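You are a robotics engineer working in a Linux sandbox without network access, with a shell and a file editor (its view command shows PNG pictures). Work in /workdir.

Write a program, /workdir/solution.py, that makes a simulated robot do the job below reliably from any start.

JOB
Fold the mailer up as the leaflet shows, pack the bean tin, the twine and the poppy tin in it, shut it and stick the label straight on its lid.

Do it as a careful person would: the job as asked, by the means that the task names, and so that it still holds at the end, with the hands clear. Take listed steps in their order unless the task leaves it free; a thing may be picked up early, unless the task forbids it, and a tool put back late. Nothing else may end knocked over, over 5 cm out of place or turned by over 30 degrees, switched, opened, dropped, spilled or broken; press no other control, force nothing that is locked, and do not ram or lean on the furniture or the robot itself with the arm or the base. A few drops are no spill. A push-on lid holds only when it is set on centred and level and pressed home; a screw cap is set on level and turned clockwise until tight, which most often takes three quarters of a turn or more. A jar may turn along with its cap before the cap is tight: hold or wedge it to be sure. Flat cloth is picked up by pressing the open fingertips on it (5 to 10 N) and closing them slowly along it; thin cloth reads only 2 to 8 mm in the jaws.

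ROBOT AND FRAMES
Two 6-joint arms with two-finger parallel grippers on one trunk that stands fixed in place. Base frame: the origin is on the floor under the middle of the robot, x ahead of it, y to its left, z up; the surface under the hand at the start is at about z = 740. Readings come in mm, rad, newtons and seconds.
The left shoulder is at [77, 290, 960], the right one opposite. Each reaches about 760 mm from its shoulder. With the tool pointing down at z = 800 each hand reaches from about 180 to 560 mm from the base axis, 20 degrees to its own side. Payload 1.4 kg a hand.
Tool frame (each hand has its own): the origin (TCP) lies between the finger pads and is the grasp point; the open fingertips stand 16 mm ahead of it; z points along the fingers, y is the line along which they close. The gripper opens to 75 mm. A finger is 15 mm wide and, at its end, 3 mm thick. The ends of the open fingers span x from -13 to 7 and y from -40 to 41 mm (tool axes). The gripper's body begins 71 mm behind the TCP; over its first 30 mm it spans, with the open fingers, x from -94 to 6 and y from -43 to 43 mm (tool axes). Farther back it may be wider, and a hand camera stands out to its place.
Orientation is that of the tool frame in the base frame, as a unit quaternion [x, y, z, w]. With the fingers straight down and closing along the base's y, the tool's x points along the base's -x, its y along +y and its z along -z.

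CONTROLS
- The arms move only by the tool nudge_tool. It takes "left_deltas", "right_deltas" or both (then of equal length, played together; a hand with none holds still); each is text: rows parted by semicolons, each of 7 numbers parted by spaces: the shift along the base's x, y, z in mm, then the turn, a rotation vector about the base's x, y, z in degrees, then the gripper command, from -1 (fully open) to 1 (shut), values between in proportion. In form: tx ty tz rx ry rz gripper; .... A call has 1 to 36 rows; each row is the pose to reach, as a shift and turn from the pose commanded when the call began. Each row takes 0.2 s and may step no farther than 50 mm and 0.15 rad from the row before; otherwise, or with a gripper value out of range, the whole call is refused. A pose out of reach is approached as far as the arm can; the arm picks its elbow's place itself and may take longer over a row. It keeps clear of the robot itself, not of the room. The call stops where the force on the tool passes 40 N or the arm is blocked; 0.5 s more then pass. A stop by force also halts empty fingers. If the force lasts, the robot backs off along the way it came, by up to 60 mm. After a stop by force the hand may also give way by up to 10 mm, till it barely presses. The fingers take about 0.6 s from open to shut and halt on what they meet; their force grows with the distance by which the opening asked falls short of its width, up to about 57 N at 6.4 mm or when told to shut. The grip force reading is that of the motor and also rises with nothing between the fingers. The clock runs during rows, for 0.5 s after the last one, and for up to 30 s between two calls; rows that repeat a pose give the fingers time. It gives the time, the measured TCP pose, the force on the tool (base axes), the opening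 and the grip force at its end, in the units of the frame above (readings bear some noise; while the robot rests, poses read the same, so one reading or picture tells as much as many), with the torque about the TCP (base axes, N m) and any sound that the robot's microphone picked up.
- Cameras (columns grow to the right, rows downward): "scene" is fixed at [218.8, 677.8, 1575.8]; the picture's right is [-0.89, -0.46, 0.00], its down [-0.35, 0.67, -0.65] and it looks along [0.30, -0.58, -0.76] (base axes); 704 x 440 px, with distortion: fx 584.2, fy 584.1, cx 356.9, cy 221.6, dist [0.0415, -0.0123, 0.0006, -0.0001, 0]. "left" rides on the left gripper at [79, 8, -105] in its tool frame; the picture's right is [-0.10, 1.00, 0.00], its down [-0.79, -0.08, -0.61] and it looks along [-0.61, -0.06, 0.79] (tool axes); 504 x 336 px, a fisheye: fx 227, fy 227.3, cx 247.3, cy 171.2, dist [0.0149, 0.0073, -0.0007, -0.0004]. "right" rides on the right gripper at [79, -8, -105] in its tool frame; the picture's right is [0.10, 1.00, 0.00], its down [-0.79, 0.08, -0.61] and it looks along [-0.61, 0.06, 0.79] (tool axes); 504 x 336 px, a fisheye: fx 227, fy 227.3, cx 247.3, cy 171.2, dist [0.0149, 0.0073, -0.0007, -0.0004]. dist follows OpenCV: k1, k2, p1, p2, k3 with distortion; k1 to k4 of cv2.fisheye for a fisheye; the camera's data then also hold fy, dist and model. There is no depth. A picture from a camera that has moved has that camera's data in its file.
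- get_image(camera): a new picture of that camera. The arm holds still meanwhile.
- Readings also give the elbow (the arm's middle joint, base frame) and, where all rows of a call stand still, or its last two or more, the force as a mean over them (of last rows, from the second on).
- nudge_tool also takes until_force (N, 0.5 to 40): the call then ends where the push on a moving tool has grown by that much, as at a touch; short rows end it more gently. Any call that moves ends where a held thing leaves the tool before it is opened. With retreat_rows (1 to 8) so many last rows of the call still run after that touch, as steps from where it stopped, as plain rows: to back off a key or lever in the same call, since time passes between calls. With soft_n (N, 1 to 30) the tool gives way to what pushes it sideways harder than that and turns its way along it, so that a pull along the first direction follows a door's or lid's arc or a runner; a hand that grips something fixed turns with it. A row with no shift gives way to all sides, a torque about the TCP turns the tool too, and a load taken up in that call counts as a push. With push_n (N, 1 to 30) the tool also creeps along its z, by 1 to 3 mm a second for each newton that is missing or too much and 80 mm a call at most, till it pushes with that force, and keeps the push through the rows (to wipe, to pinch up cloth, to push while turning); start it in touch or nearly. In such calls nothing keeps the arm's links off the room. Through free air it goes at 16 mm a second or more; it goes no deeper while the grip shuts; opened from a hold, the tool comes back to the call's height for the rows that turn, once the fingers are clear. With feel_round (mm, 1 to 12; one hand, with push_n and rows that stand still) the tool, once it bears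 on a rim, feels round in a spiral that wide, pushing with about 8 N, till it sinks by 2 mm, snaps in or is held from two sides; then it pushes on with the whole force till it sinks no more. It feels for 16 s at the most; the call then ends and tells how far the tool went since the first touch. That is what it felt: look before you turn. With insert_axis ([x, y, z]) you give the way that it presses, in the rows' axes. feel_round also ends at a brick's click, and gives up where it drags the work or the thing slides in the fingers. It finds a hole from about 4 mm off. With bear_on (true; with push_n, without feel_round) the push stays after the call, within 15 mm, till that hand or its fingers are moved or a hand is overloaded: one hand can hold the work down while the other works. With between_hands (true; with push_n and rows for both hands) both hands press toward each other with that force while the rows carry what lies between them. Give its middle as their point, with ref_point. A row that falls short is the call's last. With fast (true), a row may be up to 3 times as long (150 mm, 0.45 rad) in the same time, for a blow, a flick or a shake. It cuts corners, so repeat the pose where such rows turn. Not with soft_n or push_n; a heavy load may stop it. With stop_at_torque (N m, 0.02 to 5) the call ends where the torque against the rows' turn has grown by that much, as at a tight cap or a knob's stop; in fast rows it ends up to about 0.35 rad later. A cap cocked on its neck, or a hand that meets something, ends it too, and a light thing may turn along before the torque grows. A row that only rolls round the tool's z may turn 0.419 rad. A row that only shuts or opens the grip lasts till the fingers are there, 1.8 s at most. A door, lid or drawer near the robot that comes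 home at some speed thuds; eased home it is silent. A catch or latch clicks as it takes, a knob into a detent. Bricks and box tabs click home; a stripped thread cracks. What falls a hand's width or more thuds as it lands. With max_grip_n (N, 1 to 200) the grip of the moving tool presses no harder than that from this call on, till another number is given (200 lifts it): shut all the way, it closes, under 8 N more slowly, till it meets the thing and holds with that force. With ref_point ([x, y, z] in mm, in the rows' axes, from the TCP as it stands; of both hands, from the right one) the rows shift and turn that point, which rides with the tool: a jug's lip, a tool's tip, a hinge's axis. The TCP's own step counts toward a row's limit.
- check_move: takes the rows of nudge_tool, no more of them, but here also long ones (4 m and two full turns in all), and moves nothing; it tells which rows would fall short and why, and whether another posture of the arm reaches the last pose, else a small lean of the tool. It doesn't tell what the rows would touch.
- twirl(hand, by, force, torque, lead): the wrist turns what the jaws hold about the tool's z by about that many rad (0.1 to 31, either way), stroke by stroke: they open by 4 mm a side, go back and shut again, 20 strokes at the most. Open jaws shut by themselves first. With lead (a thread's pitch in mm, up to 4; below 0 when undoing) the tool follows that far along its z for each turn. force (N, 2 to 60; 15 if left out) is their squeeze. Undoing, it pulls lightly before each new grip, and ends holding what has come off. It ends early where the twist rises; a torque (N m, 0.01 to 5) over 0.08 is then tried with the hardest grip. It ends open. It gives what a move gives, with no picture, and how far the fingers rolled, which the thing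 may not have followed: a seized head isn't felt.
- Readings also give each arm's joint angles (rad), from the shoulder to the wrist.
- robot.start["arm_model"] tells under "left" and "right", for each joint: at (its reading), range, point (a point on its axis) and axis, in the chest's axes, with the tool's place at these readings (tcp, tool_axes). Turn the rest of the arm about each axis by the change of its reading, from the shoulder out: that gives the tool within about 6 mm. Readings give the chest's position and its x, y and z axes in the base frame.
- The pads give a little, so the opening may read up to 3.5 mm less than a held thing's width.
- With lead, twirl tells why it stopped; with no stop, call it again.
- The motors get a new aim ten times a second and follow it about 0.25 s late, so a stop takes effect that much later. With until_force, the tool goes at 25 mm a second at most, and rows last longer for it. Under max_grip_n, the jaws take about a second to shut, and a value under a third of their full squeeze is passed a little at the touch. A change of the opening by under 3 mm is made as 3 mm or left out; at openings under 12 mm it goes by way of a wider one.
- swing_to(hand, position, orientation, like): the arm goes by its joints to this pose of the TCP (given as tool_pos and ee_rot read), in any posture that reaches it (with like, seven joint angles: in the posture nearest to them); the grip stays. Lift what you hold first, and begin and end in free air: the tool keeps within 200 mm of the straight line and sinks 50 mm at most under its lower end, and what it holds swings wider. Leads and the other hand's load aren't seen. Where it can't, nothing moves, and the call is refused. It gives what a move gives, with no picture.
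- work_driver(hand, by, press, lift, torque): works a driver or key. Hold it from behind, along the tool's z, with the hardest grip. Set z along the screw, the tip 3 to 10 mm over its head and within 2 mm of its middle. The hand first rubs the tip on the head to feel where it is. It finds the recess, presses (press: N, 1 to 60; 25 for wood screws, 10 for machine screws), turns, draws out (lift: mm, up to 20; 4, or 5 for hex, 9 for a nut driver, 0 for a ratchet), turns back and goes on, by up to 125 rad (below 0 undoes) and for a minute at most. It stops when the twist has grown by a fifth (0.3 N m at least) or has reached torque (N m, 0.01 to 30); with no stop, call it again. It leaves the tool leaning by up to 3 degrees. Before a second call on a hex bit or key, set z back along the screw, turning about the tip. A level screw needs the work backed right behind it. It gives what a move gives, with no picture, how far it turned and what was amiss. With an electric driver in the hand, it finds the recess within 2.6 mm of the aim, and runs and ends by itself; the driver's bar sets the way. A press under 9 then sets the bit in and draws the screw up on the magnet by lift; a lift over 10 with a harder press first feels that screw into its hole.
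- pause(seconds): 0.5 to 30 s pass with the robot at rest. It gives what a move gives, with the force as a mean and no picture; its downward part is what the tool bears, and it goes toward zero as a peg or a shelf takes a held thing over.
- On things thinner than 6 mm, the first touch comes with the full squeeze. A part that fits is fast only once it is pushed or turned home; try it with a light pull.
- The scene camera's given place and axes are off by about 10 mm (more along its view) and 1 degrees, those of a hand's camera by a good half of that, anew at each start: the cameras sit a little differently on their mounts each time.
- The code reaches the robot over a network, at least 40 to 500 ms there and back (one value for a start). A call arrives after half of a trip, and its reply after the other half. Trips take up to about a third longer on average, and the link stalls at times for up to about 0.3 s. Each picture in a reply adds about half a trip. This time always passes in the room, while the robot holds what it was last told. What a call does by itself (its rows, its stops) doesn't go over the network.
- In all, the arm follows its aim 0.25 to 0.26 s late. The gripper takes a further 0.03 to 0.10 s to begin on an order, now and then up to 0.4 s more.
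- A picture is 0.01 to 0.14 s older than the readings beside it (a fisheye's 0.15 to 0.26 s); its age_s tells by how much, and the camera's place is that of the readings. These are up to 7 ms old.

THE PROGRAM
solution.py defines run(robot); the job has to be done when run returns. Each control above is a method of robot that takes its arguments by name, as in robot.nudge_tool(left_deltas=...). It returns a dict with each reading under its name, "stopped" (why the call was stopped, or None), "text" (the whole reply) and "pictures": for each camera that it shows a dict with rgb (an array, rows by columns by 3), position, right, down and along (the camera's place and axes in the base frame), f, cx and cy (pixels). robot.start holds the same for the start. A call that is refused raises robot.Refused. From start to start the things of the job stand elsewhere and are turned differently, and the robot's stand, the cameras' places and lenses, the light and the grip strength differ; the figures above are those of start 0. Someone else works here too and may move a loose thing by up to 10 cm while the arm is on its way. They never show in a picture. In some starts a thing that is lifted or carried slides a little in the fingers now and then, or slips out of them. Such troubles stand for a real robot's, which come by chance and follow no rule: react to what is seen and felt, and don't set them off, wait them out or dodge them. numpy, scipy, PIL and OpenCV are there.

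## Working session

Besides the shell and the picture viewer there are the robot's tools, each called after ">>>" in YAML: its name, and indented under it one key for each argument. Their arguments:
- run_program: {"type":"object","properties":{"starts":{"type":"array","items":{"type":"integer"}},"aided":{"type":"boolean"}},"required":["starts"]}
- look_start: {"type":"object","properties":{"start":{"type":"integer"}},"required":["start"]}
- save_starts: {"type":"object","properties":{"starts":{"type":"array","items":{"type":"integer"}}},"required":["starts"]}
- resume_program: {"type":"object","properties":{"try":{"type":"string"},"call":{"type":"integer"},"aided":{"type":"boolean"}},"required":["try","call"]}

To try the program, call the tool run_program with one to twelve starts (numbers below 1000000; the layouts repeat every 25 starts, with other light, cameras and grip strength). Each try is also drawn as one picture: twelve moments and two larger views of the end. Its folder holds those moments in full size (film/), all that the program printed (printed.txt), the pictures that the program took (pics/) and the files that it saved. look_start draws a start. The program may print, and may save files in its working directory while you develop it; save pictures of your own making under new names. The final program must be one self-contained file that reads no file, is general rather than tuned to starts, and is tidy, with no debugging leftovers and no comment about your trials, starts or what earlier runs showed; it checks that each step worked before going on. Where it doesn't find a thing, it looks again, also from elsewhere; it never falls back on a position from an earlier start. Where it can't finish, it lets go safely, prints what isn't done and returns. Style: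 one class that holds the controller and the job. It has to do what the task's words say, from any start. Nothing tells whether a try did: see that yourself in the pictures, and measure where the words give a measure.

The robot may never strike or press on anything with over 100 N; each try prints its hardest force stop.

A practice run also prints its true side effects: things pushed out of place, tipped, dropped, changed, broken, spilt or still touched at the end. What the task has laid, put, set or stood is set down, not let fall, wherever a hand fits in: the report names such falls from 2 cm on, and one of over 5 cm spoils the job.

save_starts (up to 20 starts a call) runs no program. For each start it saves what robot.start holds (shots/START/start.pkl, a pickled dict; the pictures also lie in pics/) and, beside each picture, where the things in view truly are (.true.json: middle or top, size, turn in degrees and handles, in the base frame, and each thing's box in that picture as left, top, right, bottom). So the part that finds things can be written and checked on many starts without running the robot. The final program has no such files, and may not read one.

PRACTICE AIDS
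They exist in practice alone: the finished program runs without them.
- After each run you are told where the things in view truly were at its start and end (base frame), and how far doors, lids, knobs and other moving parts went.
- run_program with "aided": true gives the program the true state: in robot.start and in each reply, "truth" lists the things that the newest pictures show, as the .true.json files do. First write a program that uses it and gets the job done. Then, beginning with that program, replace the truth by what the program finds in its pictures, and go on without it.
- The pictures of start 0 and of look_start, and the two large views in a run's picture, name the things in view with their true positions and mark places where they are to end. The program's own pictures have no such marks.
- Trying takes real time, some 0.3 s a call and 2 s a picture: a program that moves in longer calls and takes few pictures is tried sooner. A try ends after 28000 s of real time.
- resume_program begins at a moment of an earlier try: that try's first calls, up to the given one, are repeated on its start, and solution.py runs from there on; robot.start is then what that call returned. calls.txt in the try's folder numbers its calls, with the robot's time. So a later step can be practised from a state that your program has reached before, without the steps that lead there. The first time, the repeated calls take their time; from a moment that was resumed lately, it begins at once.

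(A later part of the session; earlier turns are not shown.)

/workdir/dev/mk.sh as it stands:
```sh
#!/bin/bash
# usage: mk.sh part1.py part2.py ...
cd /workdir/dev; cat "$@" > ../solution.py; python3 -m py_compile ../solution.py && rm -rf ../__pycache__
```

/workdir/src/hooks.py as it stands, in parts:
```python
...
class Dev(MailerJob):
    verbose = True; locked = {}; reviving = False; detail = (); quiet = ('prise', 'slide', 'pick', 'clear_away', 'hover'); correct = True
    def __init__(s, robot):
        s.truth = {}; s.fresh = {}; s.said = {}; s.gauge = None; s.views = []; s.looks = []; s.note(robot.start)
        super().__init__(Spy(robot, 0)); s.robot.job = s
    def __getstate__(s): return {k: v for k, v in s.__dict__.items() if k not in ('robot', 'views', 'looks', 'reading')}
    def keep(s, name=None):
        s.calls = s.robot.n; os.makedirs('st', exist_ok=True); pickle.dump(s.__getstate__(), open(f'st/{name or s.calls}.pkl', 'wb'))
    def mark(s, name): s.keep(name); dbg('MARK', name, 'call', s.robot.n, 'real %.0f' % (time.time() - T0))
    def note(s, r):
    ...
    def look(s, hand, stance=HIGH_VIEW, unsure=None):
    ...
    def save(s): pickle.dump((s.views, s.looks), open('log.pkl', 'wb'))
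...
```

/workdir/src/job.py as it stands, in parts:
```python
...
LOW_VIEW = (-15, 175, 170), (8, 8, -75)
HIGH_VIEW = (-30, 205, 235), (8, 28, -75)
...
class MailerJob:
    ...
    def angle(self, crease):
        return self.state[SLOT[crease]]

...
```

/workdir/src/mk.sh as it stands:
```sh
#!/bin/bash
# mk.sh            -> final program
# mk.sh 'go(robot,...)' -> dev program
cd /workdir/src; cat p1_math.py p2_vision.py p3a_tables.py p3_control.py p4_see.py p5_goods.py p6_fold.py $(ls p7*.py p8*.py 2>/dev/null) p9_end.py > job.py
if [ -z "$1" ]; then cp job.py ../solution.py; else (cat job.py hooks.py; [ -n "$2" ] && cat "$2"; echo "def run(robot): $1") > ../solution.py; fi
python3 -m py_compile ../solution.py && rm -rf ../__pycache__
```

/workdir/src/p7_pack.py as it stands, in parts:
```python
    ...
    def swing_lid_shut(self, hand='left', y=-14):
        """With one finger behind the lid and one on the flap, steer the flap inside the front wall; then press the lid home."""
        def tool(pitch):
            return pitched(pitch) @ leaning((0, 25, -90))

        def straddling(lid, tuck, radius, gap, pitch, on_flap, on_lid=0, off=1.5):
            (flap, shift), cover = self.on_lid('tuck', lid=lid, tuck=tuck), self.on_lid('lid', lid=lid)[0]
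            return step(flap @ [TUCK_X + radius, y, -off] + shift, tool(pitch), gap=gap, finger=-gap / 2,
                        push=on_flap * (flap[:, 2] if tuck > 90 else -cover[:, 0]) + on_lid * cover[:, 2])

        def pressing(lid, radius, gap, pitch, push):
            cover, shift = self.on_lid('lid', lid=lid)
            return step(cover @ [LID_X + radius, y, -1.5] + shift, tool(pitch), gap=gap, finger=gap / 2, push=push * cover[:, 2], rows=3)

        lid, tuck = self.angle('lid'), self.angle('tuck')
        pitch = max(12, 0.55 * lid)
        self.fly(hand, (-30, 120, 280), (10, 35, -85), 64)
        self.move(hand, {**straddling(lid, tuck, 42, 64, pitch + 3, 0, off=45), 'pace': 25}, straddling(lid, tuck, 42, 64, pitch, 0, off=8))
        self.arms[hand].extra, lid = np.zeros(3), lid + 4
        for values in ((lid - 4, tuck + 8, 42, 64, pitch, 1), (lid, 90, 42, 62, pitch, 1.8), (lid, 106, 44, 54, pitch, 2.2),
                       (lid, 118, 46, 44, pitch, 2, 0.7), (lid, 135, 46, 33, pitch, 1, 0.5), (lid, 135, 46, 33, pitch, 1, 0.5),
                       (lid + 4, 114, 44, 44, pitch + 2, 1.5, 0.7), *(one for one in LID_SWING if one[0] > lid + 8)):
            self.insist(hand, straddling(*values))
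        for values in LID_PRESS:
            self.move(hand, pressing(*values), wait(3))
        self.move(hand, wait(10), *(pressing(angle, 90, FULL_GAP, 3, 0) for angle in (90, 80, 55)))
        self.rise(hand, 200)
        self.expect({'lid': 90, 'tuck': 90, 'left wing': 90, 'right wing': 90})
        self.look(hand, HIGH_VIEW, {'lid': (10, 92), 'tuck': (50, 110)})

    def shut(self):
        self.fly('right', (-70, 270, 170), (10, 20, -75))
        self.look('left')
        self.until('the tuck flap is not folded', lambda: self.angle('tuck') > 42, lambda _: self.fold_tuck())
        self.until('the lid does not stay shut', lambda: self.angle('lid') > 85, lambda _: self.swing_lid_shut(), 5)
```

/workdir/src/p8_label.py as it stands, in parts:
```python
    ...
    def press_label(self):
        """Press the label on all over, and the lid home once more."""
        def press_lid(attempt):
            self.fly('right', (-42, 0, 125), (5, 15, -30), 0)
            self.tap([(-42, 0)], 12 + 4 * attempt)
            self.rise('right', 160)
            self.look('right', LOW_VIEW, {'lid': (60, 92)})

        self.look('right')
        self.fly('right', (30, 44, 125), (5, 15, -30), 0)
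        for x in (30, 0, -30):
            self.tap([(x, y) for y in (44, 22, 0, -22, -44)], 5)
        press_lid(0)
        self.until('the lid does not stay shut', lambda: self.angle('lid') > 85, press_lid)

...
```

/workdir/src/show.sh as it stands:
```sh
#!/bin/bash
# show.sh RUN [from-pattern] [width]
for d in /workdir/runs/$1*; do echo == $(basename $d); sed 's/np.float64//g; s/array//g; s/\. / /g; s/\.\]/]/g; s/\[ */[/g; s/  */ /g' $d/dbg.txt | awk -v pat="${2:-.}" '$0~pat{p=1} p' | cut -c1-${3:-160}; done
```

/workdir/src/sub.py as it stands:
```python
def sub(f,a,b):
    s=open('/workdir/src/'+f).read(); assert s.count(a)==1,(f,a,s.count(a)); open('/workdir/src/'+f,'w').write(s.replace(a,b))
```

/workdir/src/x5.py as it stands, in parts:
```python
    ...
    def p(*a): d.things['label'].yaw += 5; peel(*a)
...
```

```bash
cd /workdir; src/show.sh 082 . 220
```

```text
== 082_start5
627 spot label scene (([553.7, 355.7]), -27, (0.6)) err (([-0.1, -0.9]), 0)
628 park l [-141 451 245] err [-1 5 1] op 75 lx=150 ly=394 lz=815 lyaw=-23 fx=597 fy=338
632 LOOK r 747 0.89 | off: | 
633 push l [-96 75 142] err [-3 -1 0] op 0 
635 push l [10 126 148] err [6 -3 6] op 0 lid=87 Linner=96 Rinner=98 lx=-153 ly=381 lyaw=7
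640 LOOK r 778 0.91 | off: | tuck=93
642 spot label left (([553.7, 355.8]), -26, (0.8)) err (([-0.1, -0.8]), 1)
643 peel_label l [-196 326 76] err [-1 -1 -2] op 30 
644 peel_label l [-170 336 79] err [1 3 3] op 0 lx=-151 lz=822
646 peel_label l [-176 376 190] err [-1 1 2] op 0 lx=-170 ly=418 lz=911 lyaw=15 ltilt=41
647 lay_label l [-8 -47 162] err [0 -3 1] op 0 lx=3 ly=-9 lz=880 lyaw=6
648 look r [-28 205 239] err [2 0 4] op 56 ly=-7
651 LOOK r 626 0.77 | off: x-1 | x=468 y=-44 yaw=-34
652 lay_label l [-28 -43 96] err [-0 1 -1] op 0 lx=-4 ly=-1 lz=831 lyaw=-1 ltilt=14
656 LOOK r 402 0.74 | off: | 
657 LABEL seen (([-5.4, 3.4]), (-0.6)) true [(-4.4), (-0.6), (-1.0), 86.5] [467.2 -43.4 -34 ]
658 lay_label l [-21 -48 97] err [2 0 1] op 0 lx=3 ly=-3 ltilt=16
659 look r [24 64 184] err [-1 -1 -1] op 56 lyaw=1
662 LOOK r 386 0.75 | off: | 
663 LABEL seen (([3.2, 2.4]), (-0.2)) true [(3.1), (-2.8), (1.0), 86.3] [466.4 -43.1 -33.6]
664 lay_label l [-23 -46 85] err [2 2 4] op 0 x=470 y=-46 lx=-1 ly=-1 lz=826 ltilt=4
665 lay_label r [26 -6 132] err [-2 0 -3] op 0 
666 lay_label r [27 -8 82] err [-1 -2 6] op 0 
667 bear_down r [25 -6 76] err [-3 -0 -0] op 0 F [-0 1 13] lid=91 tuck=88 lz=820 ltilt=2
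668 lay_label l [-20 -47 89] err [2 1 2] op 14 lx=2 lz=825
669 lay_label l [-65 -35 148] err [2 -2 7] op 14 lx=-1 lz=814
670 lay_label r [26 -9 99] err [-2 -3 -1] op 0 
675 LOOK r 743 0.87 | off: x-5 y-2 | 
689 LOOK r 593 0.84 lid=85 | off: lid-6 | 
696 LOOK r 597 0.85 lid=84 | off: lid-7 | 
703 LOOK r 606 0.84 lid=85 | off: lid-6 | 
707 LOOK r 506 0.76 | off: | 
708 LABEL seen (([-1.8, -4.3]), (0.9)) true [(-1.9), (-2.5), (-0.5), 91.2] [464.2 -45.4 -33.3]
MARK stick_label call 709 real 359
END 709 real 359
```

```bash
cd /workdir/src
python3 - <<'E'
from sub import sub
sub('p8_label.py',"self.look('right', LOW_VIEW, {'lid': (60, 92)})","self.look('right', HIGH_VIEW, {'lid': (50, 92)})")
sub('p8_label.py',"lambda: self.angle('lid') > 85, press_lid)","lambda: self.angle('lid') > 78, press_lid)")
sub('p7_pack.py',"lambda: self.angle('lid') > 85, lambda _: self.swing_lid_shut(), 5)","lambda: self.angle('lid') > 75, lambda _: self.swing_lid_shut(), 5)")
sub('p7_pack.py',"""        self.arms[hand].extra, lid = np.zeros(3), lid + 4
        for values in ((lid - 4, tuck + 8, 42, 64, pitch, 1), (lid, 90, 42, 62, pitch, 1.8),""","""        self.arms[hand].extra, first, lid = np.zeros(3), lid, min(lid + 4, 42)
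        for values in ((first, tuck + 8, 42, 64, pitch, 1), (lid, max(90, tuck), 42, 62, pitch, 1.8),""")
sub('hooks.py',"'hover'); correct = True","'hover'); correct = False")
E
grep -n "lid, max(90" -A3 p7_pack.py; ./mk.sh "go(robot,limit=4500)"
```

```text
114:        for values in ((first, tuck + 8, 42, 64, pitch, 1), (lid, max(90, tuck), 42, 62, pitch, 1.8), (lid, 106, 44, 54, pitch, 2.2),
115-                       (lid, 118, 46, 44, pitch, 2, 0.7), (lid, 135, 46, 33, pitch, 1, 0.5), (lid, 135, 46, 33, pitch, 1, 0.5),
116-                       (lid + 4, 114, 44, 44, pitch + 2, 1.5, 0.7), *(one for one in LID_SWING if one[0] > lid + 8)):
117-            self.insist(hand, straddling(*values))
```

>>> run_program:
  starts: [2,7]
  aided: true

```text
start 2: the program ran to its end; ended at 1011 s after 527 calls; force stops 1, the hardest at 53 N; side effects: none; picture: runs/083_start2/film.png
truly, at the start (base frame, mm): mailer middle [334.0, -46.0, 741.0], turned -71.0 degrees; bean tin middle [267.0, -289.0, 748.0], turned 60.0 degrees; mailer inside top [338.0, -44.0, 743.0], turned -71.0 degrees; twine middle [568.0, -186.0, 749.0], turned 54.0 degrees; poppy tin middle [524.0, -330.0, 748.0], turned 11.0 degrees; label middle [456.0, 367.0, 815.0], turned -88.0 degrees; mailer left outer wall middle [289.0, 82.0, 741.0], turned to 0.0 degrees (shut 90.0, open 0.0); mailer left front ear middle [202.0, 38.0, 741.0], turned to -0.0 degrees (shut 90.0, open 0.0); mailer left wall top middle [276.0, 119.0, 741.0], turned to 0.0 degrees (shut 90.0, open 0.0); mailer left inner wall middle [263.0, 156.0, 741.0], turned to 0.0 degrees (shut 90.0, open 0.0); mailer left back ear middle [384.0, 102.0, 741.0], turned to 0.0 degrees (shut 90.0,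 open 0.0); mailer front wall middle [242.0, -78.0, 741.0], turned to 0.0 degrees (shut 90.0, open 0.0); mailer back wall middle [427.0, -13.0, 741.0], turned to -0.0 degrees (shut 90.0, open 0.0); mailer right front ear middle [284.0, -193.0, 741.0], turned to -0.0 degrees (shut 90.0, open 0.0); mailer right wall top middle [392.0, -211.0, 741.0], turned to 0.0 degrees (shut 90.0, open 0.0); mailer right inner wall middle [405.0, -248.0, 741.0], turned to 0.0 degrees (shut 90.0, open 0.0)
truly, at the end (base frame, mm): mailer middle [368.0, 7.0, 741.0], turned -90.0 degrees; bean tin middle [382.0, -355.0, 748.0], turned 75.0 degrees; mailer inside top [372.0, 7.0, 743.0], turned -90.0 degrees; twine middle [526.0, -250.0, 749.0], turned 39.0 degrees; poppy tin middle [447.0, -353.0, 756.0], turned -4.0 degrees; label middle [456.0, 367.0, 815.0], turned -88.0 degrees; mailer left front ear middle [324.0, 103.0, 783.0], turned to 89.6 degrees (shut 90.0, open 0.0); mailer lid middle [466.0, 6.0, 869.0], turned to 0.8 degrees (shut 90.0, open 0.0); mailer left lid wing middle [467.0, 121.0, 869.0], turned to 0.0 degrees (shut 90.0, open 0.0); mailer tuck flap middle [491.0, 6.0, 959.0], turned to 0.7 degrees (shut 90.0, open 0.0); mailer front wall middle [296.0, 8.0, 776.0], turned to 73.6 degrees (shut 90.0, open 0.0); mailer right lid wing middle [466.0, -108.0, 869.0], turned to -0.5 degrees (shut 90.0, open 0.0); mailer left back ear middle [414.0, 106.0, 783.0], turned to 81.1 degrees (shut 90.0, open 0.0); mailer back wall middle [440.0, 7.0, 777.0], turned to 73.6 degrees (shut 90.0, open 0.0); mailer right front ear middle [322.0, -87.0, 783.0], turned to 89.5 degrees (shut 90.0, open 0.0); mailer left outer wall middle [369.0, 142.0, 742.0], turned to 0.1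 degrees (shut 90.0, open 0.0)
truly, parts that move: mailer left outer wall turns from 90 (shut) to 0 (open) degrees: 0 at the start, -0.9 to 0.4 on the way, 0.1 at the end; mailer left front ear turns from 90 (shut) to 0 (open) degrees: -0 at the start, -0 to 157.3 on the way, 89.6 at the end; mailer left wall top turns from 90 (shut) to 0 (open) degrees: 0 at the start, -5.3 to 0.3 on the way, -1.3 at the end; mailer left inner wall turns from 90 (shut) to 0 (open) degrees: 0 at the start, 0 to 52 on the way, 13.1 at the end; mailer left back ear turns from 90 (shut) to 0 (open) degrees: 0 at the start, -21.4 to 148.4 on the way, 81.1 at the end; mailer front wall turns from 90 (shut) to 0 (open) degrees: 0 at the start, 0 to 131.1 on the way, 73.6 at the end; mailer back wall turns from 90 (shut) to 0 (open) degrees: -0 at the start, -0 to 153.3 on the way, 73.6 at the end; mailer right front ear turns from 90 (shut) to 0 (open) degrees: -0 at the start, -0 to 157.4 on the way, 89.5 at the end
Stopped: the back wall leans out. Not done: the right wall, the left wall, packing, the wings, shutting the lid, the label.

start 7: the program ran to its end; ended at 488 s after 277 calls; force stops 0; side effects: none; picture: runs/083_start7/film.png
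truly, at the start (base frame, mm): mailer middle [421.0, -37.0, 741.0], turned -89.0 degrees; bean tin middle [421.0, -383.0, 748.0], turned -120.0 degrees; mailer inside top [425.0, -37.0, 743.0], turned -89.0 degrees; twine middle [679.0, -358.0, 749.0], turned -129.0 degrees; poppy tin middle [572.0, -266.0, 748.0], turned -148.0 degrees; label middle [507.0, 372.0, 815.0], turned -76.0 degrees; mailer left front ear middle [321.0, 83.0, 741.0], turned to -0.0 degrees (shut 90.0, open 0.0); mailer front wall middle [323.0, -40.0, 741.0], turned to 0.0 degrees (shut 90.0, open 0.0); mailer left outer wall middle [418.0, 98.0, 741.0], turned to 0.0 degrees (shut 90.0, open 0.0); mailer left wall top middle [417.0, 138.0, 741.0], turned to 0.0 degrees (shut 90.0, open 0.0); mailer left inner wall middle [416.0, 177.0, 741.0], turned to 0.0 degrees (shut 90.0, open 0.0); mailer right front ear middle [327.0, -162.0, 741.0], turned to -0.0 degrees (shut 90.0, open 0.0); mailer left back ear middle [515.0, 88.0, 741.0], turned to 0.0 degrees (shut 90.0, open 0.0); mailer back wall middle [519.0, -35.0, 741.0], turned to -0.0 degrees (shut 90.0, open 0.0); mailer right outer wall middle [424.0, -172.0, 741.0], turned to 0.0 degrees (shut 90.0, open 0.0); mailer right wall top middle [425.0, -212.0, 741.0], turned to 0.0 degrees (shut 90.0, open 0.0)
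truly, at the end (base frame, mm): mailer middle [381.0, 13.0, 742.0], turned -101.0 degrees; bean tin middle [421.0, -383.0, 748.0], turned -120.0 degrees; mailer inside top [384.0, 12.0, 743.0], turned -101.0 degrees; twine middle [563.0, -380.0, 749.0], turned -128.0 degrees; poppy tin middle [572.0, -266.0, 748.0], turned -148.0 degrees; label middle [507.0, 372.0, 815.0], turned -76.0 degrees; mailer left front ear middle [311.0, 151.0, 755.0], turned to 0.0 degrees (shut 90.0, open 0.0); mailer front wall middle [287.0, 31.0, 755.0], turned to 21.1 degrees (shut 90.0, open 0.0); mailer left outer wall middle [406.0, 145.0, 742.0], turned to 0.1 degrees (shut 90.0, open 0.0); mailer right inner wall middle [340.0, -195.0, 755.0], turned to 20.3 degrees (shut 90.0, open 0.0); mailer left wall top middle [414.0, 184.0, 742.0], turned to -1.0 degrees (shut 90.0, open 0.0); mailer left inner wall middle [421.0, 220.0, 755.0], turned to 22.1 degrees (shut 90.0, open 0.0); mailer right wall top middle [347.0, -159.0, 742.0], turned to 0.4 degrees (shut 90.0, open 0.0); mailer left back ear middle [497.0, 115.0, 752.0], turned to 0.0 degrees (shut 90.0, open 0.0); mailer right front ear middle [265.0, -90.0, 755.0], turned to 0.0 degrees (shut 90.0, open 0.0); mailer right outer wall middle [355.0, -120.0, 742.0], turned to 0.0 degrees (shut 90.0, open 0.0)
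truly, parts that move: mailer left front ear turns from 90 (shut) to 0 (open) degrees: -0 at the start, -0 to -0 on the way, 0 at the end; mailer front wall turns from 90 (shut) to 0 (open) degrees: 0 at the start, 0 to 54.3 on the way, 21.1 at the end; mailer left outer wall turns from 90 (shut) to 0 (open) degrees: 0 at the start, 0 to 0.1 on the way, 0.1 at the end; mailer left wall top turns from 90 (shut) to 0 (open) degrees: 0 at the start, -1 to 0.3 on the way, -1 at the end; mailer left inner wall turns from 90 (shut) to 0 (open) degrees: 0 at the start, 0 to 52.3 on the way, 22.1 at the end; mailer right front ear turns from 90 (shut) to 0 (open) degrees: -0 at the start, -0 to -0 on the way, 0 at the end; mailer left back ear turns from 90 (shut) to 0 (open) degrees: 0 at the start, 0 to 0 on the way, 0 at the end; mailer back wall turns from 90 (shut) to 0 (open) degrees: -0 at the start, -0 to 65.9 on the way, 16.7 at the end
Stopped: the front wall does not stand. Not done: the front wall, the back wall, the ears, the right wall, the left wall, packing, the wings, shutting the lid, the label.
```

```bash
cd /workdir; src/show.sh 083 . 200
```

```text
== 083_start2
6 park l [89 494 247] err [-0 6 3] op 75 x=334 y=-46 yaw=19
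calibrated {'left': '0.0', 'right': '2.5', 'scene': '0.0'} [356.5 -44.8 19.7] ([334.0, -46.0, 741.0], 19.0)
 left lag [9 29 20 18 17 18] bias [0 -4 -2 0 0 0] foot [0 0 0] cam [0 0 0]
 right lag [8.7 22.6 17.2 16.8 17.8 22.5] bias [-0.3 -0.1 -3.5 -1.1 0.7 0.6] foot [-0.7 -1.8 0.6] cam [-2.4 1.9 0.9]
namespace(near=(188.0), right=(-396.0), far=(698.0))
37 spot bean tin scene (([293., -290]), 61, (1.9)) err (([2.1, -1.8]), 1)
38 spot twine scene (([590.2, -183.5]), -60, (1.8)) err (([-1.1, 0 ]), 66)
39 spot poppy tin scene (([547.9, -327.9]), 11, (1.9)) err (([-0.2, -0.2]), 0)
40 spot label scene (([476.6, 367.1]), 2, (0.7)) err (([0.5, -1.7]), 0)
41 park l [76 482 247] err [-2 6 3] op 75 x=357
43 spot bean tin right (([291.8, -289.3]), 60, (0.7)) err (([0.9, -1 ]), 0)
 >> 45 ['stopped in row 10 (right hand): the force on the tool passed its limit at 53 N (the readings are from after the stop); the commanded pose is now the measured one']
48 spot bean tin right (([229 , -271.9]), 55, (0.7)) err (([-5.9, 0.7]), -1)
 >> 49 ["right hand out of reach, approached as far as the arm can: row 5 (row 5: the arm would meet the robot's body; short by 3.0 mm and 0.122 rad)"]
50 spot bean tin right (([237.1, -274.3]), 56, (0.8)) err (([2.3, -1.7]), 0)
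 >> 52 ["right hand out of reach, approached as far as the arm can: row 2 (row 2: the arm would meet the robot's body; short by 3.0 mm and 0.0 rad)"]
53 draw_nearer r [-181 181 14] err [9 5 -0] op 0 
59 spot bean tin right (([552., -331]), 10, (0.6)) err (([147.7, 20.6]), -63)
61 spot bean tin right (([550.9, -331 ]), 11, (0.7)) err (([146.6, 20.6]), -62)
69 spot twine right (([583.9, -187.5]), 57, (0.7)) err (([-7.4, -4 ]), 3)
80 LOOK r 289 0.59 | off: y-2 | 
88 rise r [-86 139 103] err [10 2 5] op 0 x=331 y=5 yaw=7
92 LOOK r 276 0.59 | off: Router-7 | 
98 rise r [64 -129 96] err [8 0 -3] op 0 x=367 y=0 yaw=0
102 LOOK r 289 0.59 | off: Rtop-6 Rinner-6 x-3 y-4 | 
106 park l [-96 438 247] err [-5 6 4] op 75 
calibrated {'left': '2.9', 'right': '3.7', 'scene': '0.2'} [354.4 -2 0.5] ([345.0, -1.0, 742.0], 0.0)
 left lag [4.7 25.6 16.8 17.2 19.5 15.4] bias [-0.6 -0.7 -3.1 0.5 -1.5 0.2] foot [11.5 -0.2 2.1] cam [-0.4 4.3 -1.7]
 right lag [7.5 22.4 16.5 19.1 19.3 22.1] bias [0.3 -0.6 -2.9 -1.9 0.4 0.5] foot [-10.9 -1.5 0.9] cam [-2.6 1.2 1.9]
185 prepare l [-32 205 238] err [-2 0 3] op 75 x=354 y=-2
MARK prepare call 185 real 302
189 LOOK r 623 0.99 | off: x-2 | 
205 look r [-12 175 172] err [3 -0 2] op 75 front=19
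208 LOOK r 606 0.98 front=18 | off: x-2 | 
222 look r [-13 174 170] err [2 -1 -0] op 75 Rinner=18 x=352 y=17
225 LOOK r 622 0.98 Rinner=17 | off: | 
240 look l [-14 176 173] err [1 1 3] op 75 Linner=22 x=355 y=-6
243 LOOK l 628 0.98 Linner=22 | off: | 
258 look r [-15 173 173] err [-0 -2 3] op 75 x=344 y=0 tilt=16
261 LOOK r 589 0.98 back=15 base=16 | off: x-1 | 
MARK break_creases call 261 real 441
262 hold_down l [30 15 131] err [-2 -5 1] op 0 back=17
263 hold_down l [29 16 5] err [-3 -4 2] op 0 x=341 tilt=0
268 LOOK r 367 0.85 back=16 | off: | 
 >> 270 ["right hand out of reach, approached as far as the arm can: row 5 (row 5: the arm would meet the robot's body; short by 3.0 mm and 0.0 rad)"]
 >> 271 ["right hand out of reach, approached as far as the arm can: row 1 (row 1: the arm would meet the robot's body; short by 17.0 mm and 0.017 rad)"]
 >> 272 ["right hand out of reach, approached as far as the arm can: row 1 (row 1: the arm would meet the robot's body; short by 16.0 mm and 0.017 rad)"]
279 LOOK r 363 0.86 front=20 | off: y+2 | 
 >> 281 ["right hand out of reach, approached as far as the arm can: row 5 (row 5: the arm would meet the robot's body; short by 3.0 mm and 0.0 rad)"]
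 >> 282 ["right hand out of reach, approached as far as the arm can: row 1 (row 1: the arm would meet the robot's body; short by 16.0 mm and 0.017 rad)"]
284 fold_front_wall r [4 21 47] err [10 2 -5] op 42 front=15
291 LOOK r 361 0.85 front=16 | off: | 
296 fold_front_wall r [-9 17 48] err [-3 -2 -4] op 42 front=131
297 fold_front_wall r [-83 14 114] err [2 -5 4] op 60 front=73
302 LOOK r 338 0.86 front=73 | off: x-2 y+2 | 
303 rise l [41 17 148] err [6 -2 -1] op 0 x=346 tilt=17
MARK raise_front_wall call 303 real 551
306 hold_down l [-13 203 8] err [-7 5 5] op 52 Linner=6 Ltop=-5 x=342 tilt=0
307 bear_down l [-17 205 6] err [-11 7 3] op 51 F [0 0 30] 
311 LOOK r 469 0.84 back=16 | off: back-3 | 
314 fold_back_wall r [-42 63 189] err [-2 1 -0] op 0 lid=8 back=116
315 fold_back_wall r [4 63 36] err [0 1 26] op 0 F [2 6 28] Rbe=-26 back=149 lid=2
316 fold_back_wall r [3 63 33] err [-1 1 23] op 0 F [2 5 27] Rbe=-42 back=153 front=71
317 fold_back_wall r [124 171 262] err [4 1 2] op 0 Lbe=-21 back=87
321 LOOK r 462 0.83 back=87 lid=-1 | off: | 
322 rise l [-1 200 103] err [9 -0 4] op 52 Linner=13 Ltop=-2
MARK raise_back_wall call 323 real 624
324 hold_front_wall r [-72 191 167] err [-2 1 -3] op 50 Rbe=-21
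325 hold_front_wall r [-89 59 109] err [-5 4 -6] op 50 
326 hold_front_wall r [-62 52 50] err [-1 -3 2] op 3 front=90 back=83 y=4
331 LOOK l 452 0.80 front=93 | off: y+4 | 
332 carry r [-15 65 50] err [-2 -2 -0] op 3 x=386 y=-3
337 LOOK l 531 0.94 | off: | 
342 fold_ear l [-37 67 26] err [3 4 1] op 0 Lfe=157 x=383 y=-1
343 fold_ear l [-23 195 175] err [7 -5 5] op 0 Lfe=90
347 LOOK l 448 0.83 Lfe=86 front=96 | off: front+5 Lfe-4 x-3 y+2 | 
352 fold_ear l [50 64 27] err [3 2 -1] op 0 Lbe=148 back=76
353 fold_ear l [-20 197 176] err [10 -3 6] op 0 
354 look l [-29 207 238] err [1 2 3] op 0 Lbe=81
357 LOOK l 387 0.75 Lbe=88 back=77 | off: front+5 Lbe+6 y+3 | 
358 release_front_wall r [-59 58 49] err [-2 -2 -1] op 55 front=73
363 LOOK r 547 0.86 front=75 | off: Lbe+8 | 
366 hold_front_wall l [-61 55 48] err [0 0 -0] op 3 front=91 x=380 y=-5
371 LOOK r 509 0.91 front=92 | off: Lbe+11 y-2 | 
376 fold_ear r [-38 68 26] err [2 4 1] op 0 Rfe=157
377 fold_ear r [-24 196 174] err [6 -4 4] op 0 Rfe=90
381 LOOK r 455 0.88 Rfe=83 front=92 | off: Lbe+11 Rfe-7 x-5 | 
384 fold_ear r [105 118 5] err [-0 -0 1] op 0 Rbe=-16
386 fold_ear r [56 64 30] err [4 2 1] op 0 Rbe=145 back=64
387 fold_ear r [-23 196 176] err [7 -4 6] op 0 
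388 look r [-29 207 237] err [1 2 2] op 0 lid=0
391 LOOK r 411 0.80 Rbe=87 back=64 | off: Lbe+12 Rfe-8 y-2 | 
MARK fold_ears call 391 real 976
394 nudge r [48 65 212] err [11 3 -2] op 0 tuck=-2 lid=6 back=92 x=377 yaw=-2
395 nudge r [186 152 216] err [5 2 7] op 0 back=88 lid=1
399 LOOK r 388 0.85 back=87 lid=2 | off: Lbe+13 Rfe-8 | 
402 raise_strip r [-14 242 5] err [-2 2 2] op 0 Rinner=20
403 raise_strip r [-12 50 127] err [-0 -3 1] op 0 Rinner=40 Rtop=9 Router=90 back=82
404 raise_strip r [-10 234 84] err [2 4 -6] op 0 Rinner=23 Rtop=1 Router=42
405 roll_strip r [-15 188 55] err [-3 -1 -1] op 10 Rbe=80
407 roll_strip r [-10 86 31] err [2 -9 3] op 26 Rinner=95 Router=89 Rtop=67 Rbe=89
408 seat_strip r [-11 91 30] err [1 -4 -2] op 10 Rinner=112
412 seat_strip r [-11 92 23] err [1 -3 -5] op 30 Rinner=106 Rtop=63
413 seat_strip r [-13 93 28] err [-1 -3 -4] op 10 Rinner=117
417 seat_strip r [-13 91 28] err [-1 -5 -0] op 30 Rinner=107 Rtop=60
418 seat_strip r [-14 93 27] err [-2 -3 -5] op 10 Rinner=118
419 seat_strip r [-13 95 28] err [-1 -1 -0] op 9 F [-3 5 22] Rtop=63
420 seat_strip r [-13 95 28] err [-1 -1 -0] op 9 F [-3 4 22] Rinner=116
422 seat_strip r [-14 92 25] err [-2 -4 -3] op 30 Rinner=108 Rtop=60
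423 seat_strip r [-15 93 27] err [-3 -3 -5] op 10 Rinner=119
424 seat_strip r [-14 95 28] err [-2 -0 -0] op 9 F [-3 4 22] Rinner=117 Rtop=63
427 seat_strip r [-15 91 26] err [-3 -4 -2] op 30 Rinner=108 Rtop=59
428 seat_strip r [-16 94 28] err [-4 -2 -4] op 9 Rinner=119 x=379
429 seat_strip r [-14 95 29] err [-2 -1 1] op 9 F [-3 4 22] Rinner=117 Rtop=63
432 seat_strip r [-14 92 27] err [-2 -4 -1] op 30 Rinner=108 Rtop=59
433 seat_strip r [-14 92 26] err [-2 -3 -6] op 9 Rinner=119 Rtop=61
434 seat_strip r [-13 95 27] err [-1 -0 -1] op 9 F [-3 5 23] Rinner=117 Rtop=63
437 seat_strip r [-14 91 26] err [-2 -4 -2] op 30 Rinner=108 Rtop=59
438 seat_strip r [-15 93 26] err [-3 -2 -6] op 9 Rinner=119
439 seat_strip r [-13 95 27] err [-1 -1 -1] op 9 F [-4 4 22] Rinner=117 Rtop=63
442 seat_strip r [-14 91 25] err [-2 -4 -3] op 30 Rinner=109 Rtop=59
443 seat_strip r [-18 91 123] err [4 -5 3] op 29 Rinner=72 Rtop=38 Router=51 Rbe=81
447 LOOK r 394 0.75 Router=51 Rinner=28 Rtop=83 | off: Lbe+13 x+2 | 
449 reach_behind_lid r [214 60 144] err [-4 -2 -4] op 0 tuck=0
450 nudge r [47 65 212] err [10 3 -2] op 0 lid=6 back=92 y=-7
451 nudge r [183 151 212] err [2 1 3] op 0 back=88 lid=1
455 LOOK r 403 0.84 back=86 lid=2 | off: front+3 Lbe+14 | 
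457 roll_strip r [-12 190 51] err [-1 2 -5] op 10 Router=49 Rbe=85
459 roll_strip r [-14 102 24] err [-3 7 -4] op 25 Rinner=98 Router=7 Rtop=70 Rbe=87 x=382 y=19 yaw=4
460 seat_strip r [-15 99 28] err [-3 3 -4] op 0 Rtop=67
461 seat_strip r [-26 106 8] err [-14 10 -20] op 0 F [-1 4 12] Rinner=112 Router=0 Rtop=70 Rbe=80
462 seat_strip r [-26 106 8] err [-14 10 -20] op 0 F [-2 4 12] 
463 seat_strip r [-26 106 8] err [-14 10 -20] op 0 F [-1 4 11] 
464 seat_strip r [-30 121 12] err [-18 25 -16] op 30 Router=3 back=84
465 seat_strip r [-21 101 24] err [-9 5 -8] op 0 Router=10 back=80
466 seat_strip r [-28 108 8] err [-16 12 -20] op 0 F [-2 5 12] Router=0
467 seat_strip r [-28 108 8] err [-16 12 -20] op 0 F [-1 5 12] 
468 seat_strip r [-28 108 8] err [-16 12 -20] op 0 F [-1 5 13] 
469 seat_strip r [-31 121 12] err [-19 25 -16] op 30 
470 seat_strip r [-20 99 25] err [-8 3 -7] op 0 Router=10 Rbe=82
471 seat_strip r [-27 107 8] err [-15 12 -20] op 0 F [-2 6 13] Router=0 Rbe=80
472 seat_strip r [-27 107 8] err [-15 12 -20] op 0 F [-2 5 12] 
473 seat_strip r [-27 107 8] err [-15 12 -20] op 0 F [-1 5 13] 
474 seat_strip r [-31 121 12] err [-19 26 -16] op 30 Rinner=110
475 seat_strip r [-19 99 25] err [-7 3 -7] op 0 Router=10 Rbe=82 back=77
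476 seat_strip r [-30 107 8] err [-18 11 -20] op 0 F [-2 5 12] Router=0 Rbe=80
477 seat_strip r [-30 107 8] err [-18 11 -20] op 0 F [-2 4 13] 
478 seat_strip r [-29 107 8] err [-17 11 -20] op 0 F [-1 4 12] 
479 seat_strip r [-32 120 11] err [-20 25 -17] op 30 
480 seat_strip r [-18 99 25] err [-6 4 -7] op 0 Router=10 Rbe=82
481 seat_strip r [-27 107 8] err [-15 12 -20] op 0 F [-1 5 12] Router=0 Rbe=80
482 seat_strip r [-27 108 8] err [-15 12 -20] op 0 F [-1 4 12] 
483 seat_strip r [-27 108 8] err [-15 12 -20] op 0 F [-1 4 12] 
484 seat_strip r [-30 121 12] err [-18 26 -16] op 30 
485 seat_strip r [-19 100 24] err [-7 5 -8] op 0 Router=10 Rbe=82
486 seat_strip r [-26 107 8] err [-14 12 -20] op 0 F [-1 3 12] Router=0 Rbe=80
487 seat_strip r [-26 107 8] err [-14 12 -20] op 0 F [-0 4 12] 
488 seat_strip r [-26 107 8] err [-14 12 -20] op 0 F [-0 4 12] 
489 seat_strip r [-30 121 13] err [-18 25 -15] op 30 
490 seat_strip r [-18 99 25] err [-6 4 -7] op 0 Router=10 Rbe=82
491 seat_strip r [-27 107 8] err [-15 11 -20] op 0 F [-2 4 12] Rinner=112 Router=0 Rbe=80
492 seat_strip r [-27 107 8] err [-15 11 -20] op 0 F [-1 5 13] 
493 seat_strip r [-27 107 8] err [-15 11 -20] op 0 F [-2 4 12] 
494 seat_strip r [-31 121 12] err [-19 26 -16] op 30 Rinner=110
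495 seat_strip r [-14 95 122] err [8 -0 2] op 30 Rbe=82 Router=9 back=75
499 LOOK r 341 0.62 Router=12 Rinner=80 Rtop=98 | off: front-8 Lbe+11 lid+11 | 
501 reach_behind_lid r [217 58 157] err [-2 -4 8] op 0 
502 nudge r [48 66 208] err [11 4 -6] op 0 lid=12 back=87 x=378 y=15 yaw=1
503 nudge r [179 152 204] err [-1 2 -4] op 0 back=80
504 look r [-28 203 228] err [2 -2 -7] op 0 lid=1
507 LOOK r 400 0.80 back=79 lid=-0 | off: Lbe+12 x+6 y+2 | 
510 nudge r [46 63 207] err [9 1 -7] op 0 lid=12 back=87 x=376 y=12
511 nudge r [185 150 204] err [5 -0 -4] op 0 back=80
512 look r [-23 203 238] err [7 -2 3] op 0 lid=1
515 LOOK r 431 0.87 back=78 lid=2 | off: Lbe+14 | 
517 reach_behind_lid r [213 58 145] err [-6 -4 -4] op 0 
 >> 518 ['the left forearm leant on something, up to 4 N']
518 nudge r [51 66 208] err [14 4 -6] op 0 lid=12 back=87 x=373 y=9 yaw=-2
 >> 519 ['the left forearm leant on something, up to 4 N']
519 nudge r [186 150 215] err [6 -0 7] op 0 back=80
520 look r [-29 205 235] err [1 -0 0] op 0 lid=1
523 LOOK r 444 0.89 back=79 lid=0 | off: Lbe+15 y+1 | 
524 withdraw l [-54 49 47] err [-0 7 -1] op 40 front=79 x=377 y=7 yaw=0
525 rise l [-45 41 202] err [9 -2 4] op 40 front=74 back=74
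END 527 real 1588
== 083_start7
6 park l [-144 481 247] err [1 4 3] op 75 x=421 y=-37
calibrated {'left': '0.0', 'right': '0.4', 'scene': '0.0'} [420.9 -35 1.4] ([421.0, -37.0, 741.0], 1.0)
 left lag [9 29 20 18 17 18] bias [0 -4 -2 0 0 0] foot [0 0 0] cam [0 0 0]
 right lag [8.4 24.2 17.4 18 17 18.5] bias [0.1 -2 -1.7 0 0 0.5] foot [0.5 -1.1 2.1] cam [2.5 -2.4 -5.8]
namespace(near=(312.0), right=(-448.0), far=(826.0))
37 spot bean tin scene (([421.5, -380.9]), 58, (1.5)) err (([-0 , 0.1]), -2)
38 spot twine scene (([676.9, -356.3]), -49, (2.2)) err (([-2.6, -0.8]), 80)
39 spot poppy tin scene (([571.2, -264 ]), 33, (1.5)) err (([-1.2, -0.3]), 1)
40 spot label scene (([506.4, 373.1]), 14, (0.6)) err (([0.2, -1.1]), 0)
41 park l [-141 475 248] err [-1 6 4] op 75 y=-35
43 spot twine right (([676 , -358.4]), -49, (0.9)) err (([-3.5, -2.9]), 80)
54 LOOK r 570 0.97 | off: | 
61 rise r [-23 -86 96] err [5 2 -2] op 0 x=401 y=-11
65 LOOK r 556 0.95 | off: x-2 | 
69 park l [-128 448 246] err [-4 6 3] op 75 
calibrated {'left': '0.6', 'right': '0.7', 'scene': '0.0'} [403.3 -12.2 0.8] ([401.0, -13.0, 741.0], 1.0)
 left lag [5.6 27.1 17.2 16.5 19.9 16.8] bias [-0.4 -4.3 -2.2 -1.4 -1.8 -0 ] foot [-1.5 2 -2 ] cam [-3.1 -3.5 8.7]
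 right lag [7.6 24.2 17 14.6 17 19.2] bias [-0.1 -2.1 -1.9 -1.9 0.1 -0.2] foot [1.6 -2.8 1.6] cam [2.1 -2.3 -4.7]
148 prepare l [-28 209 239] err [2 4 4] op 75 x=403
MARK prepare call 148 real 246
152 LOOK r 605 0.97 | off: | 
160 look r [-17 176 168] err [-2 1 -2] op 75 front=21
163 LOOK r 598 0.97 front=22 | off: | 
177 look r [-15 175 171] err [0 0 1] op 75 Rinner=20 y=11
180 LOOK r 615 0.98 Rinner=21 | off: | 
194 look l [-15 175 171] err [-0 0 1] op 75 Linner=22 x=408 y=-11
197 LOOK l 612 0.98 Linner=24 | off: | 
 >> 209 ['stopped in row 13 (right hand): the held thing left the tool; the commanded pose is now the measured one']
213 look r [-17 175 171] err [-2 -0 1] op 74 x=392 y=4 yaw=-7 tilt=6
216 LOOK r 581 0.97 back=6 base=6 | off: | 
230 look r [-17 174 171] err [-2 -1 1] op 75 Rbe=2 back=16 x=382 y=14 yaw=-11 tilt=0
233 LOOK r 540 0.95 back=15 base=0 | off: | 
MARK break_creases call 233 real 432
240 LOOK r 364 0.85 back=16 | off: | 
 >> 242 ['right hand out of reach, approached as far as the arm can: row 4 (row 4: the arm would meet the other arm; short by 37.0 mm and 0.035 rad)']
 >> 243 ['right hand out of reach, approached as far as the arm can: row 1 (row 1: the arm would meet the other arm; short by 19.0 mm and 0.017 rad)']
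 >> 244 ['right hand out of reach, approached as far as the arm can: row 1 (row 1: the arm would meet the other arm; short by 19.0 mm and 0.035 rad)']
 >> 245 ['right hand out of reach, approached as far as the arm can: row 1 (row 1: the arm would meet the other arm; short by 20.0 mm and 0.052 rad)']
251 LOOK r 359 0.85 front=22 | off: | 
 >> 253 ['right hand out of reach, approached as far as the arm can: row 4 (row 4: the arm would meet the other arm; short by 37.0 mm and 0.035 rad)']
 >> 254 ['right hand out of reach, approached as far as the arm can: row 1 (row 1: the arm would meet the other arm; short by 19.0 mm and 0.017 rad)']
 >> 255 ['right hand out of reach, approached as far as the arm can: row 1 (row 1: the arm would meet the other arm; short by 18.0 mm and 0.035 rad)']
 >> 256 ['right hand out of reach, approached as far as the arm can: row 1 (row 1: the arm would meet the other arm; short by 19.0 mm and 0.052 rad)']
262 LOOK r 361 0.85 front=22 | off: | 
 >> 264 ['right hand out of reach, approached as far as the arm can: row 4 (row 4: the arm would meet the other arm; short by 36.0 mm and 0.035 rad)']
 >> 265 ['right hand out of reach, approached as far as the arm can: row 1 (row 1: the arm would meet the other arm; short by 18.0 mm and 0.017 rad)']
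 >> 266 ['right hand out of reach, approached as far as the arm can: row 1 (row 1: the arm would meet the other arm; short by 18.0 mm and 0.035 rad)']
 >> 267 ['right hand out of reach, approached as far as the arm can: row 1 (row 1: the arm would meet the other arm; short by 19.0 mm and 0.052 rad)']
273 LOOK r 360 0.85 front=22 | off: | 
274 withdraw l [14 19 11] err [-17 -1 8] op 40 
276 withdraw r [-29 206 242] err [1 1 7] op 60 
END 277 real 510
```

```bash
cd /workdir; ls runs/083_start2/pics | grep png | head -40 | tr '\n' ' '; python3 - <<'E'
from PIL import Image
import glob
f=sorted(glob.glob('/workdir/runs/083_start2/pics/*.png'),key=lambda p:int(p.split('/')[-1].split('_')[0]))
sel=[x for x in f if 'right' in x][:20]
W=Image.new('RGB',(378*5,252*4))
for i,x in enumerate(sel): W.paste(Image.open(x).resize((378,252)),(378*(i%5),252*(i//5)))
W.save('/tmp/a.png')
E
sed -n '/^def tints/,/^def map_points/p' src/p2_vision.py
```

```text
000_left.png 000_right.png 000_scene.png 006_scene.png 011_right.png 014_right.png 016_right.png 019_right.png 021_right.png 024_right.png 027_right.png 029_right.png 032_right.png 035_right.png 037_right.png 040_right.png 046_scene.png 047_scene.png 048_scene.png 049_scene.png 050_scene.png 054_right.png 060_right.png 063_right.png 074_right.png 077_right.png 087_right.png 099_right.png 100_left.png 101_scene.png 113_right.png 114_left.png 115_scene.png 124_right.png 125_left.png 126_scene.png 129_scene.png 134_right.png 136_right.png 138_right.png def tints(rgb):
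    smooth = cv2.GaussianBlur(rgb.astype(np.float32), (0, 0), 0.7) + 4
    return smooth, np.log(smooth[..., 1:2] / smooth[..., ::2])


def colour_cast(rgb):
    """The camera's colour cast, from the green card."""
    smooth, tint = tints(rgb)
    card = (tint[..., 0] > 0.28) & (tint[..., 1] > 0) & (smooth[..., 1] > 70)
    return np.median(tint[card], axis=0) - CARD_TINT if card.sum() > 5000 else None


def colour_layers(rgb, cast):
    """Images that tell green card, wood and the rest apart."""
    smooth, tint = tints(rgb)
    over_red, over_blue = np.moveaxis(tint - cast, -1, 0).astype(np.float32)
    bright = smooth[..., 1]
    green = (over_red > 0.22) & (over_blue > 0.07) & (bright > 22)
    wood = (over_red < -0.05) & (over_red > -0.35) & (over_blue > 0.11) & (over_blue < 0.6) & (bright > 35)
    return dict(over_red=over_red, over_blue=over_blue, bright=bright, green=green, wood=wood,
                excess=bright * (1 - np.exp(-over_red)))


def usable_part(view):
    """The picture without its rim and without the gripper that carries the camera."""
    blind = np.pad(np.zeros(np.subtract(view.green.shape, 2), bool), 1, constant_values=True)
    if view.camera != 'scene':
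        dark = np.uint8((view.bright < 105) & ~view.green & ~view.wood)
        dark = cv2.connectedComponents(cv2.morphologyEx(dark, cv2.MORPH_OPEN, np.ones((5, 5), np.uint8)))[1]
        own = np.unique(dark[-8, [20, dark.shape[1] // 2, -20]])
        blind |= np.isin(dark, own[own > 0])
    return np.float32(cv2.dilate(np.uint8(blind), np.ones((9, 9), np.uint8)) == 0)


def map_points():
```

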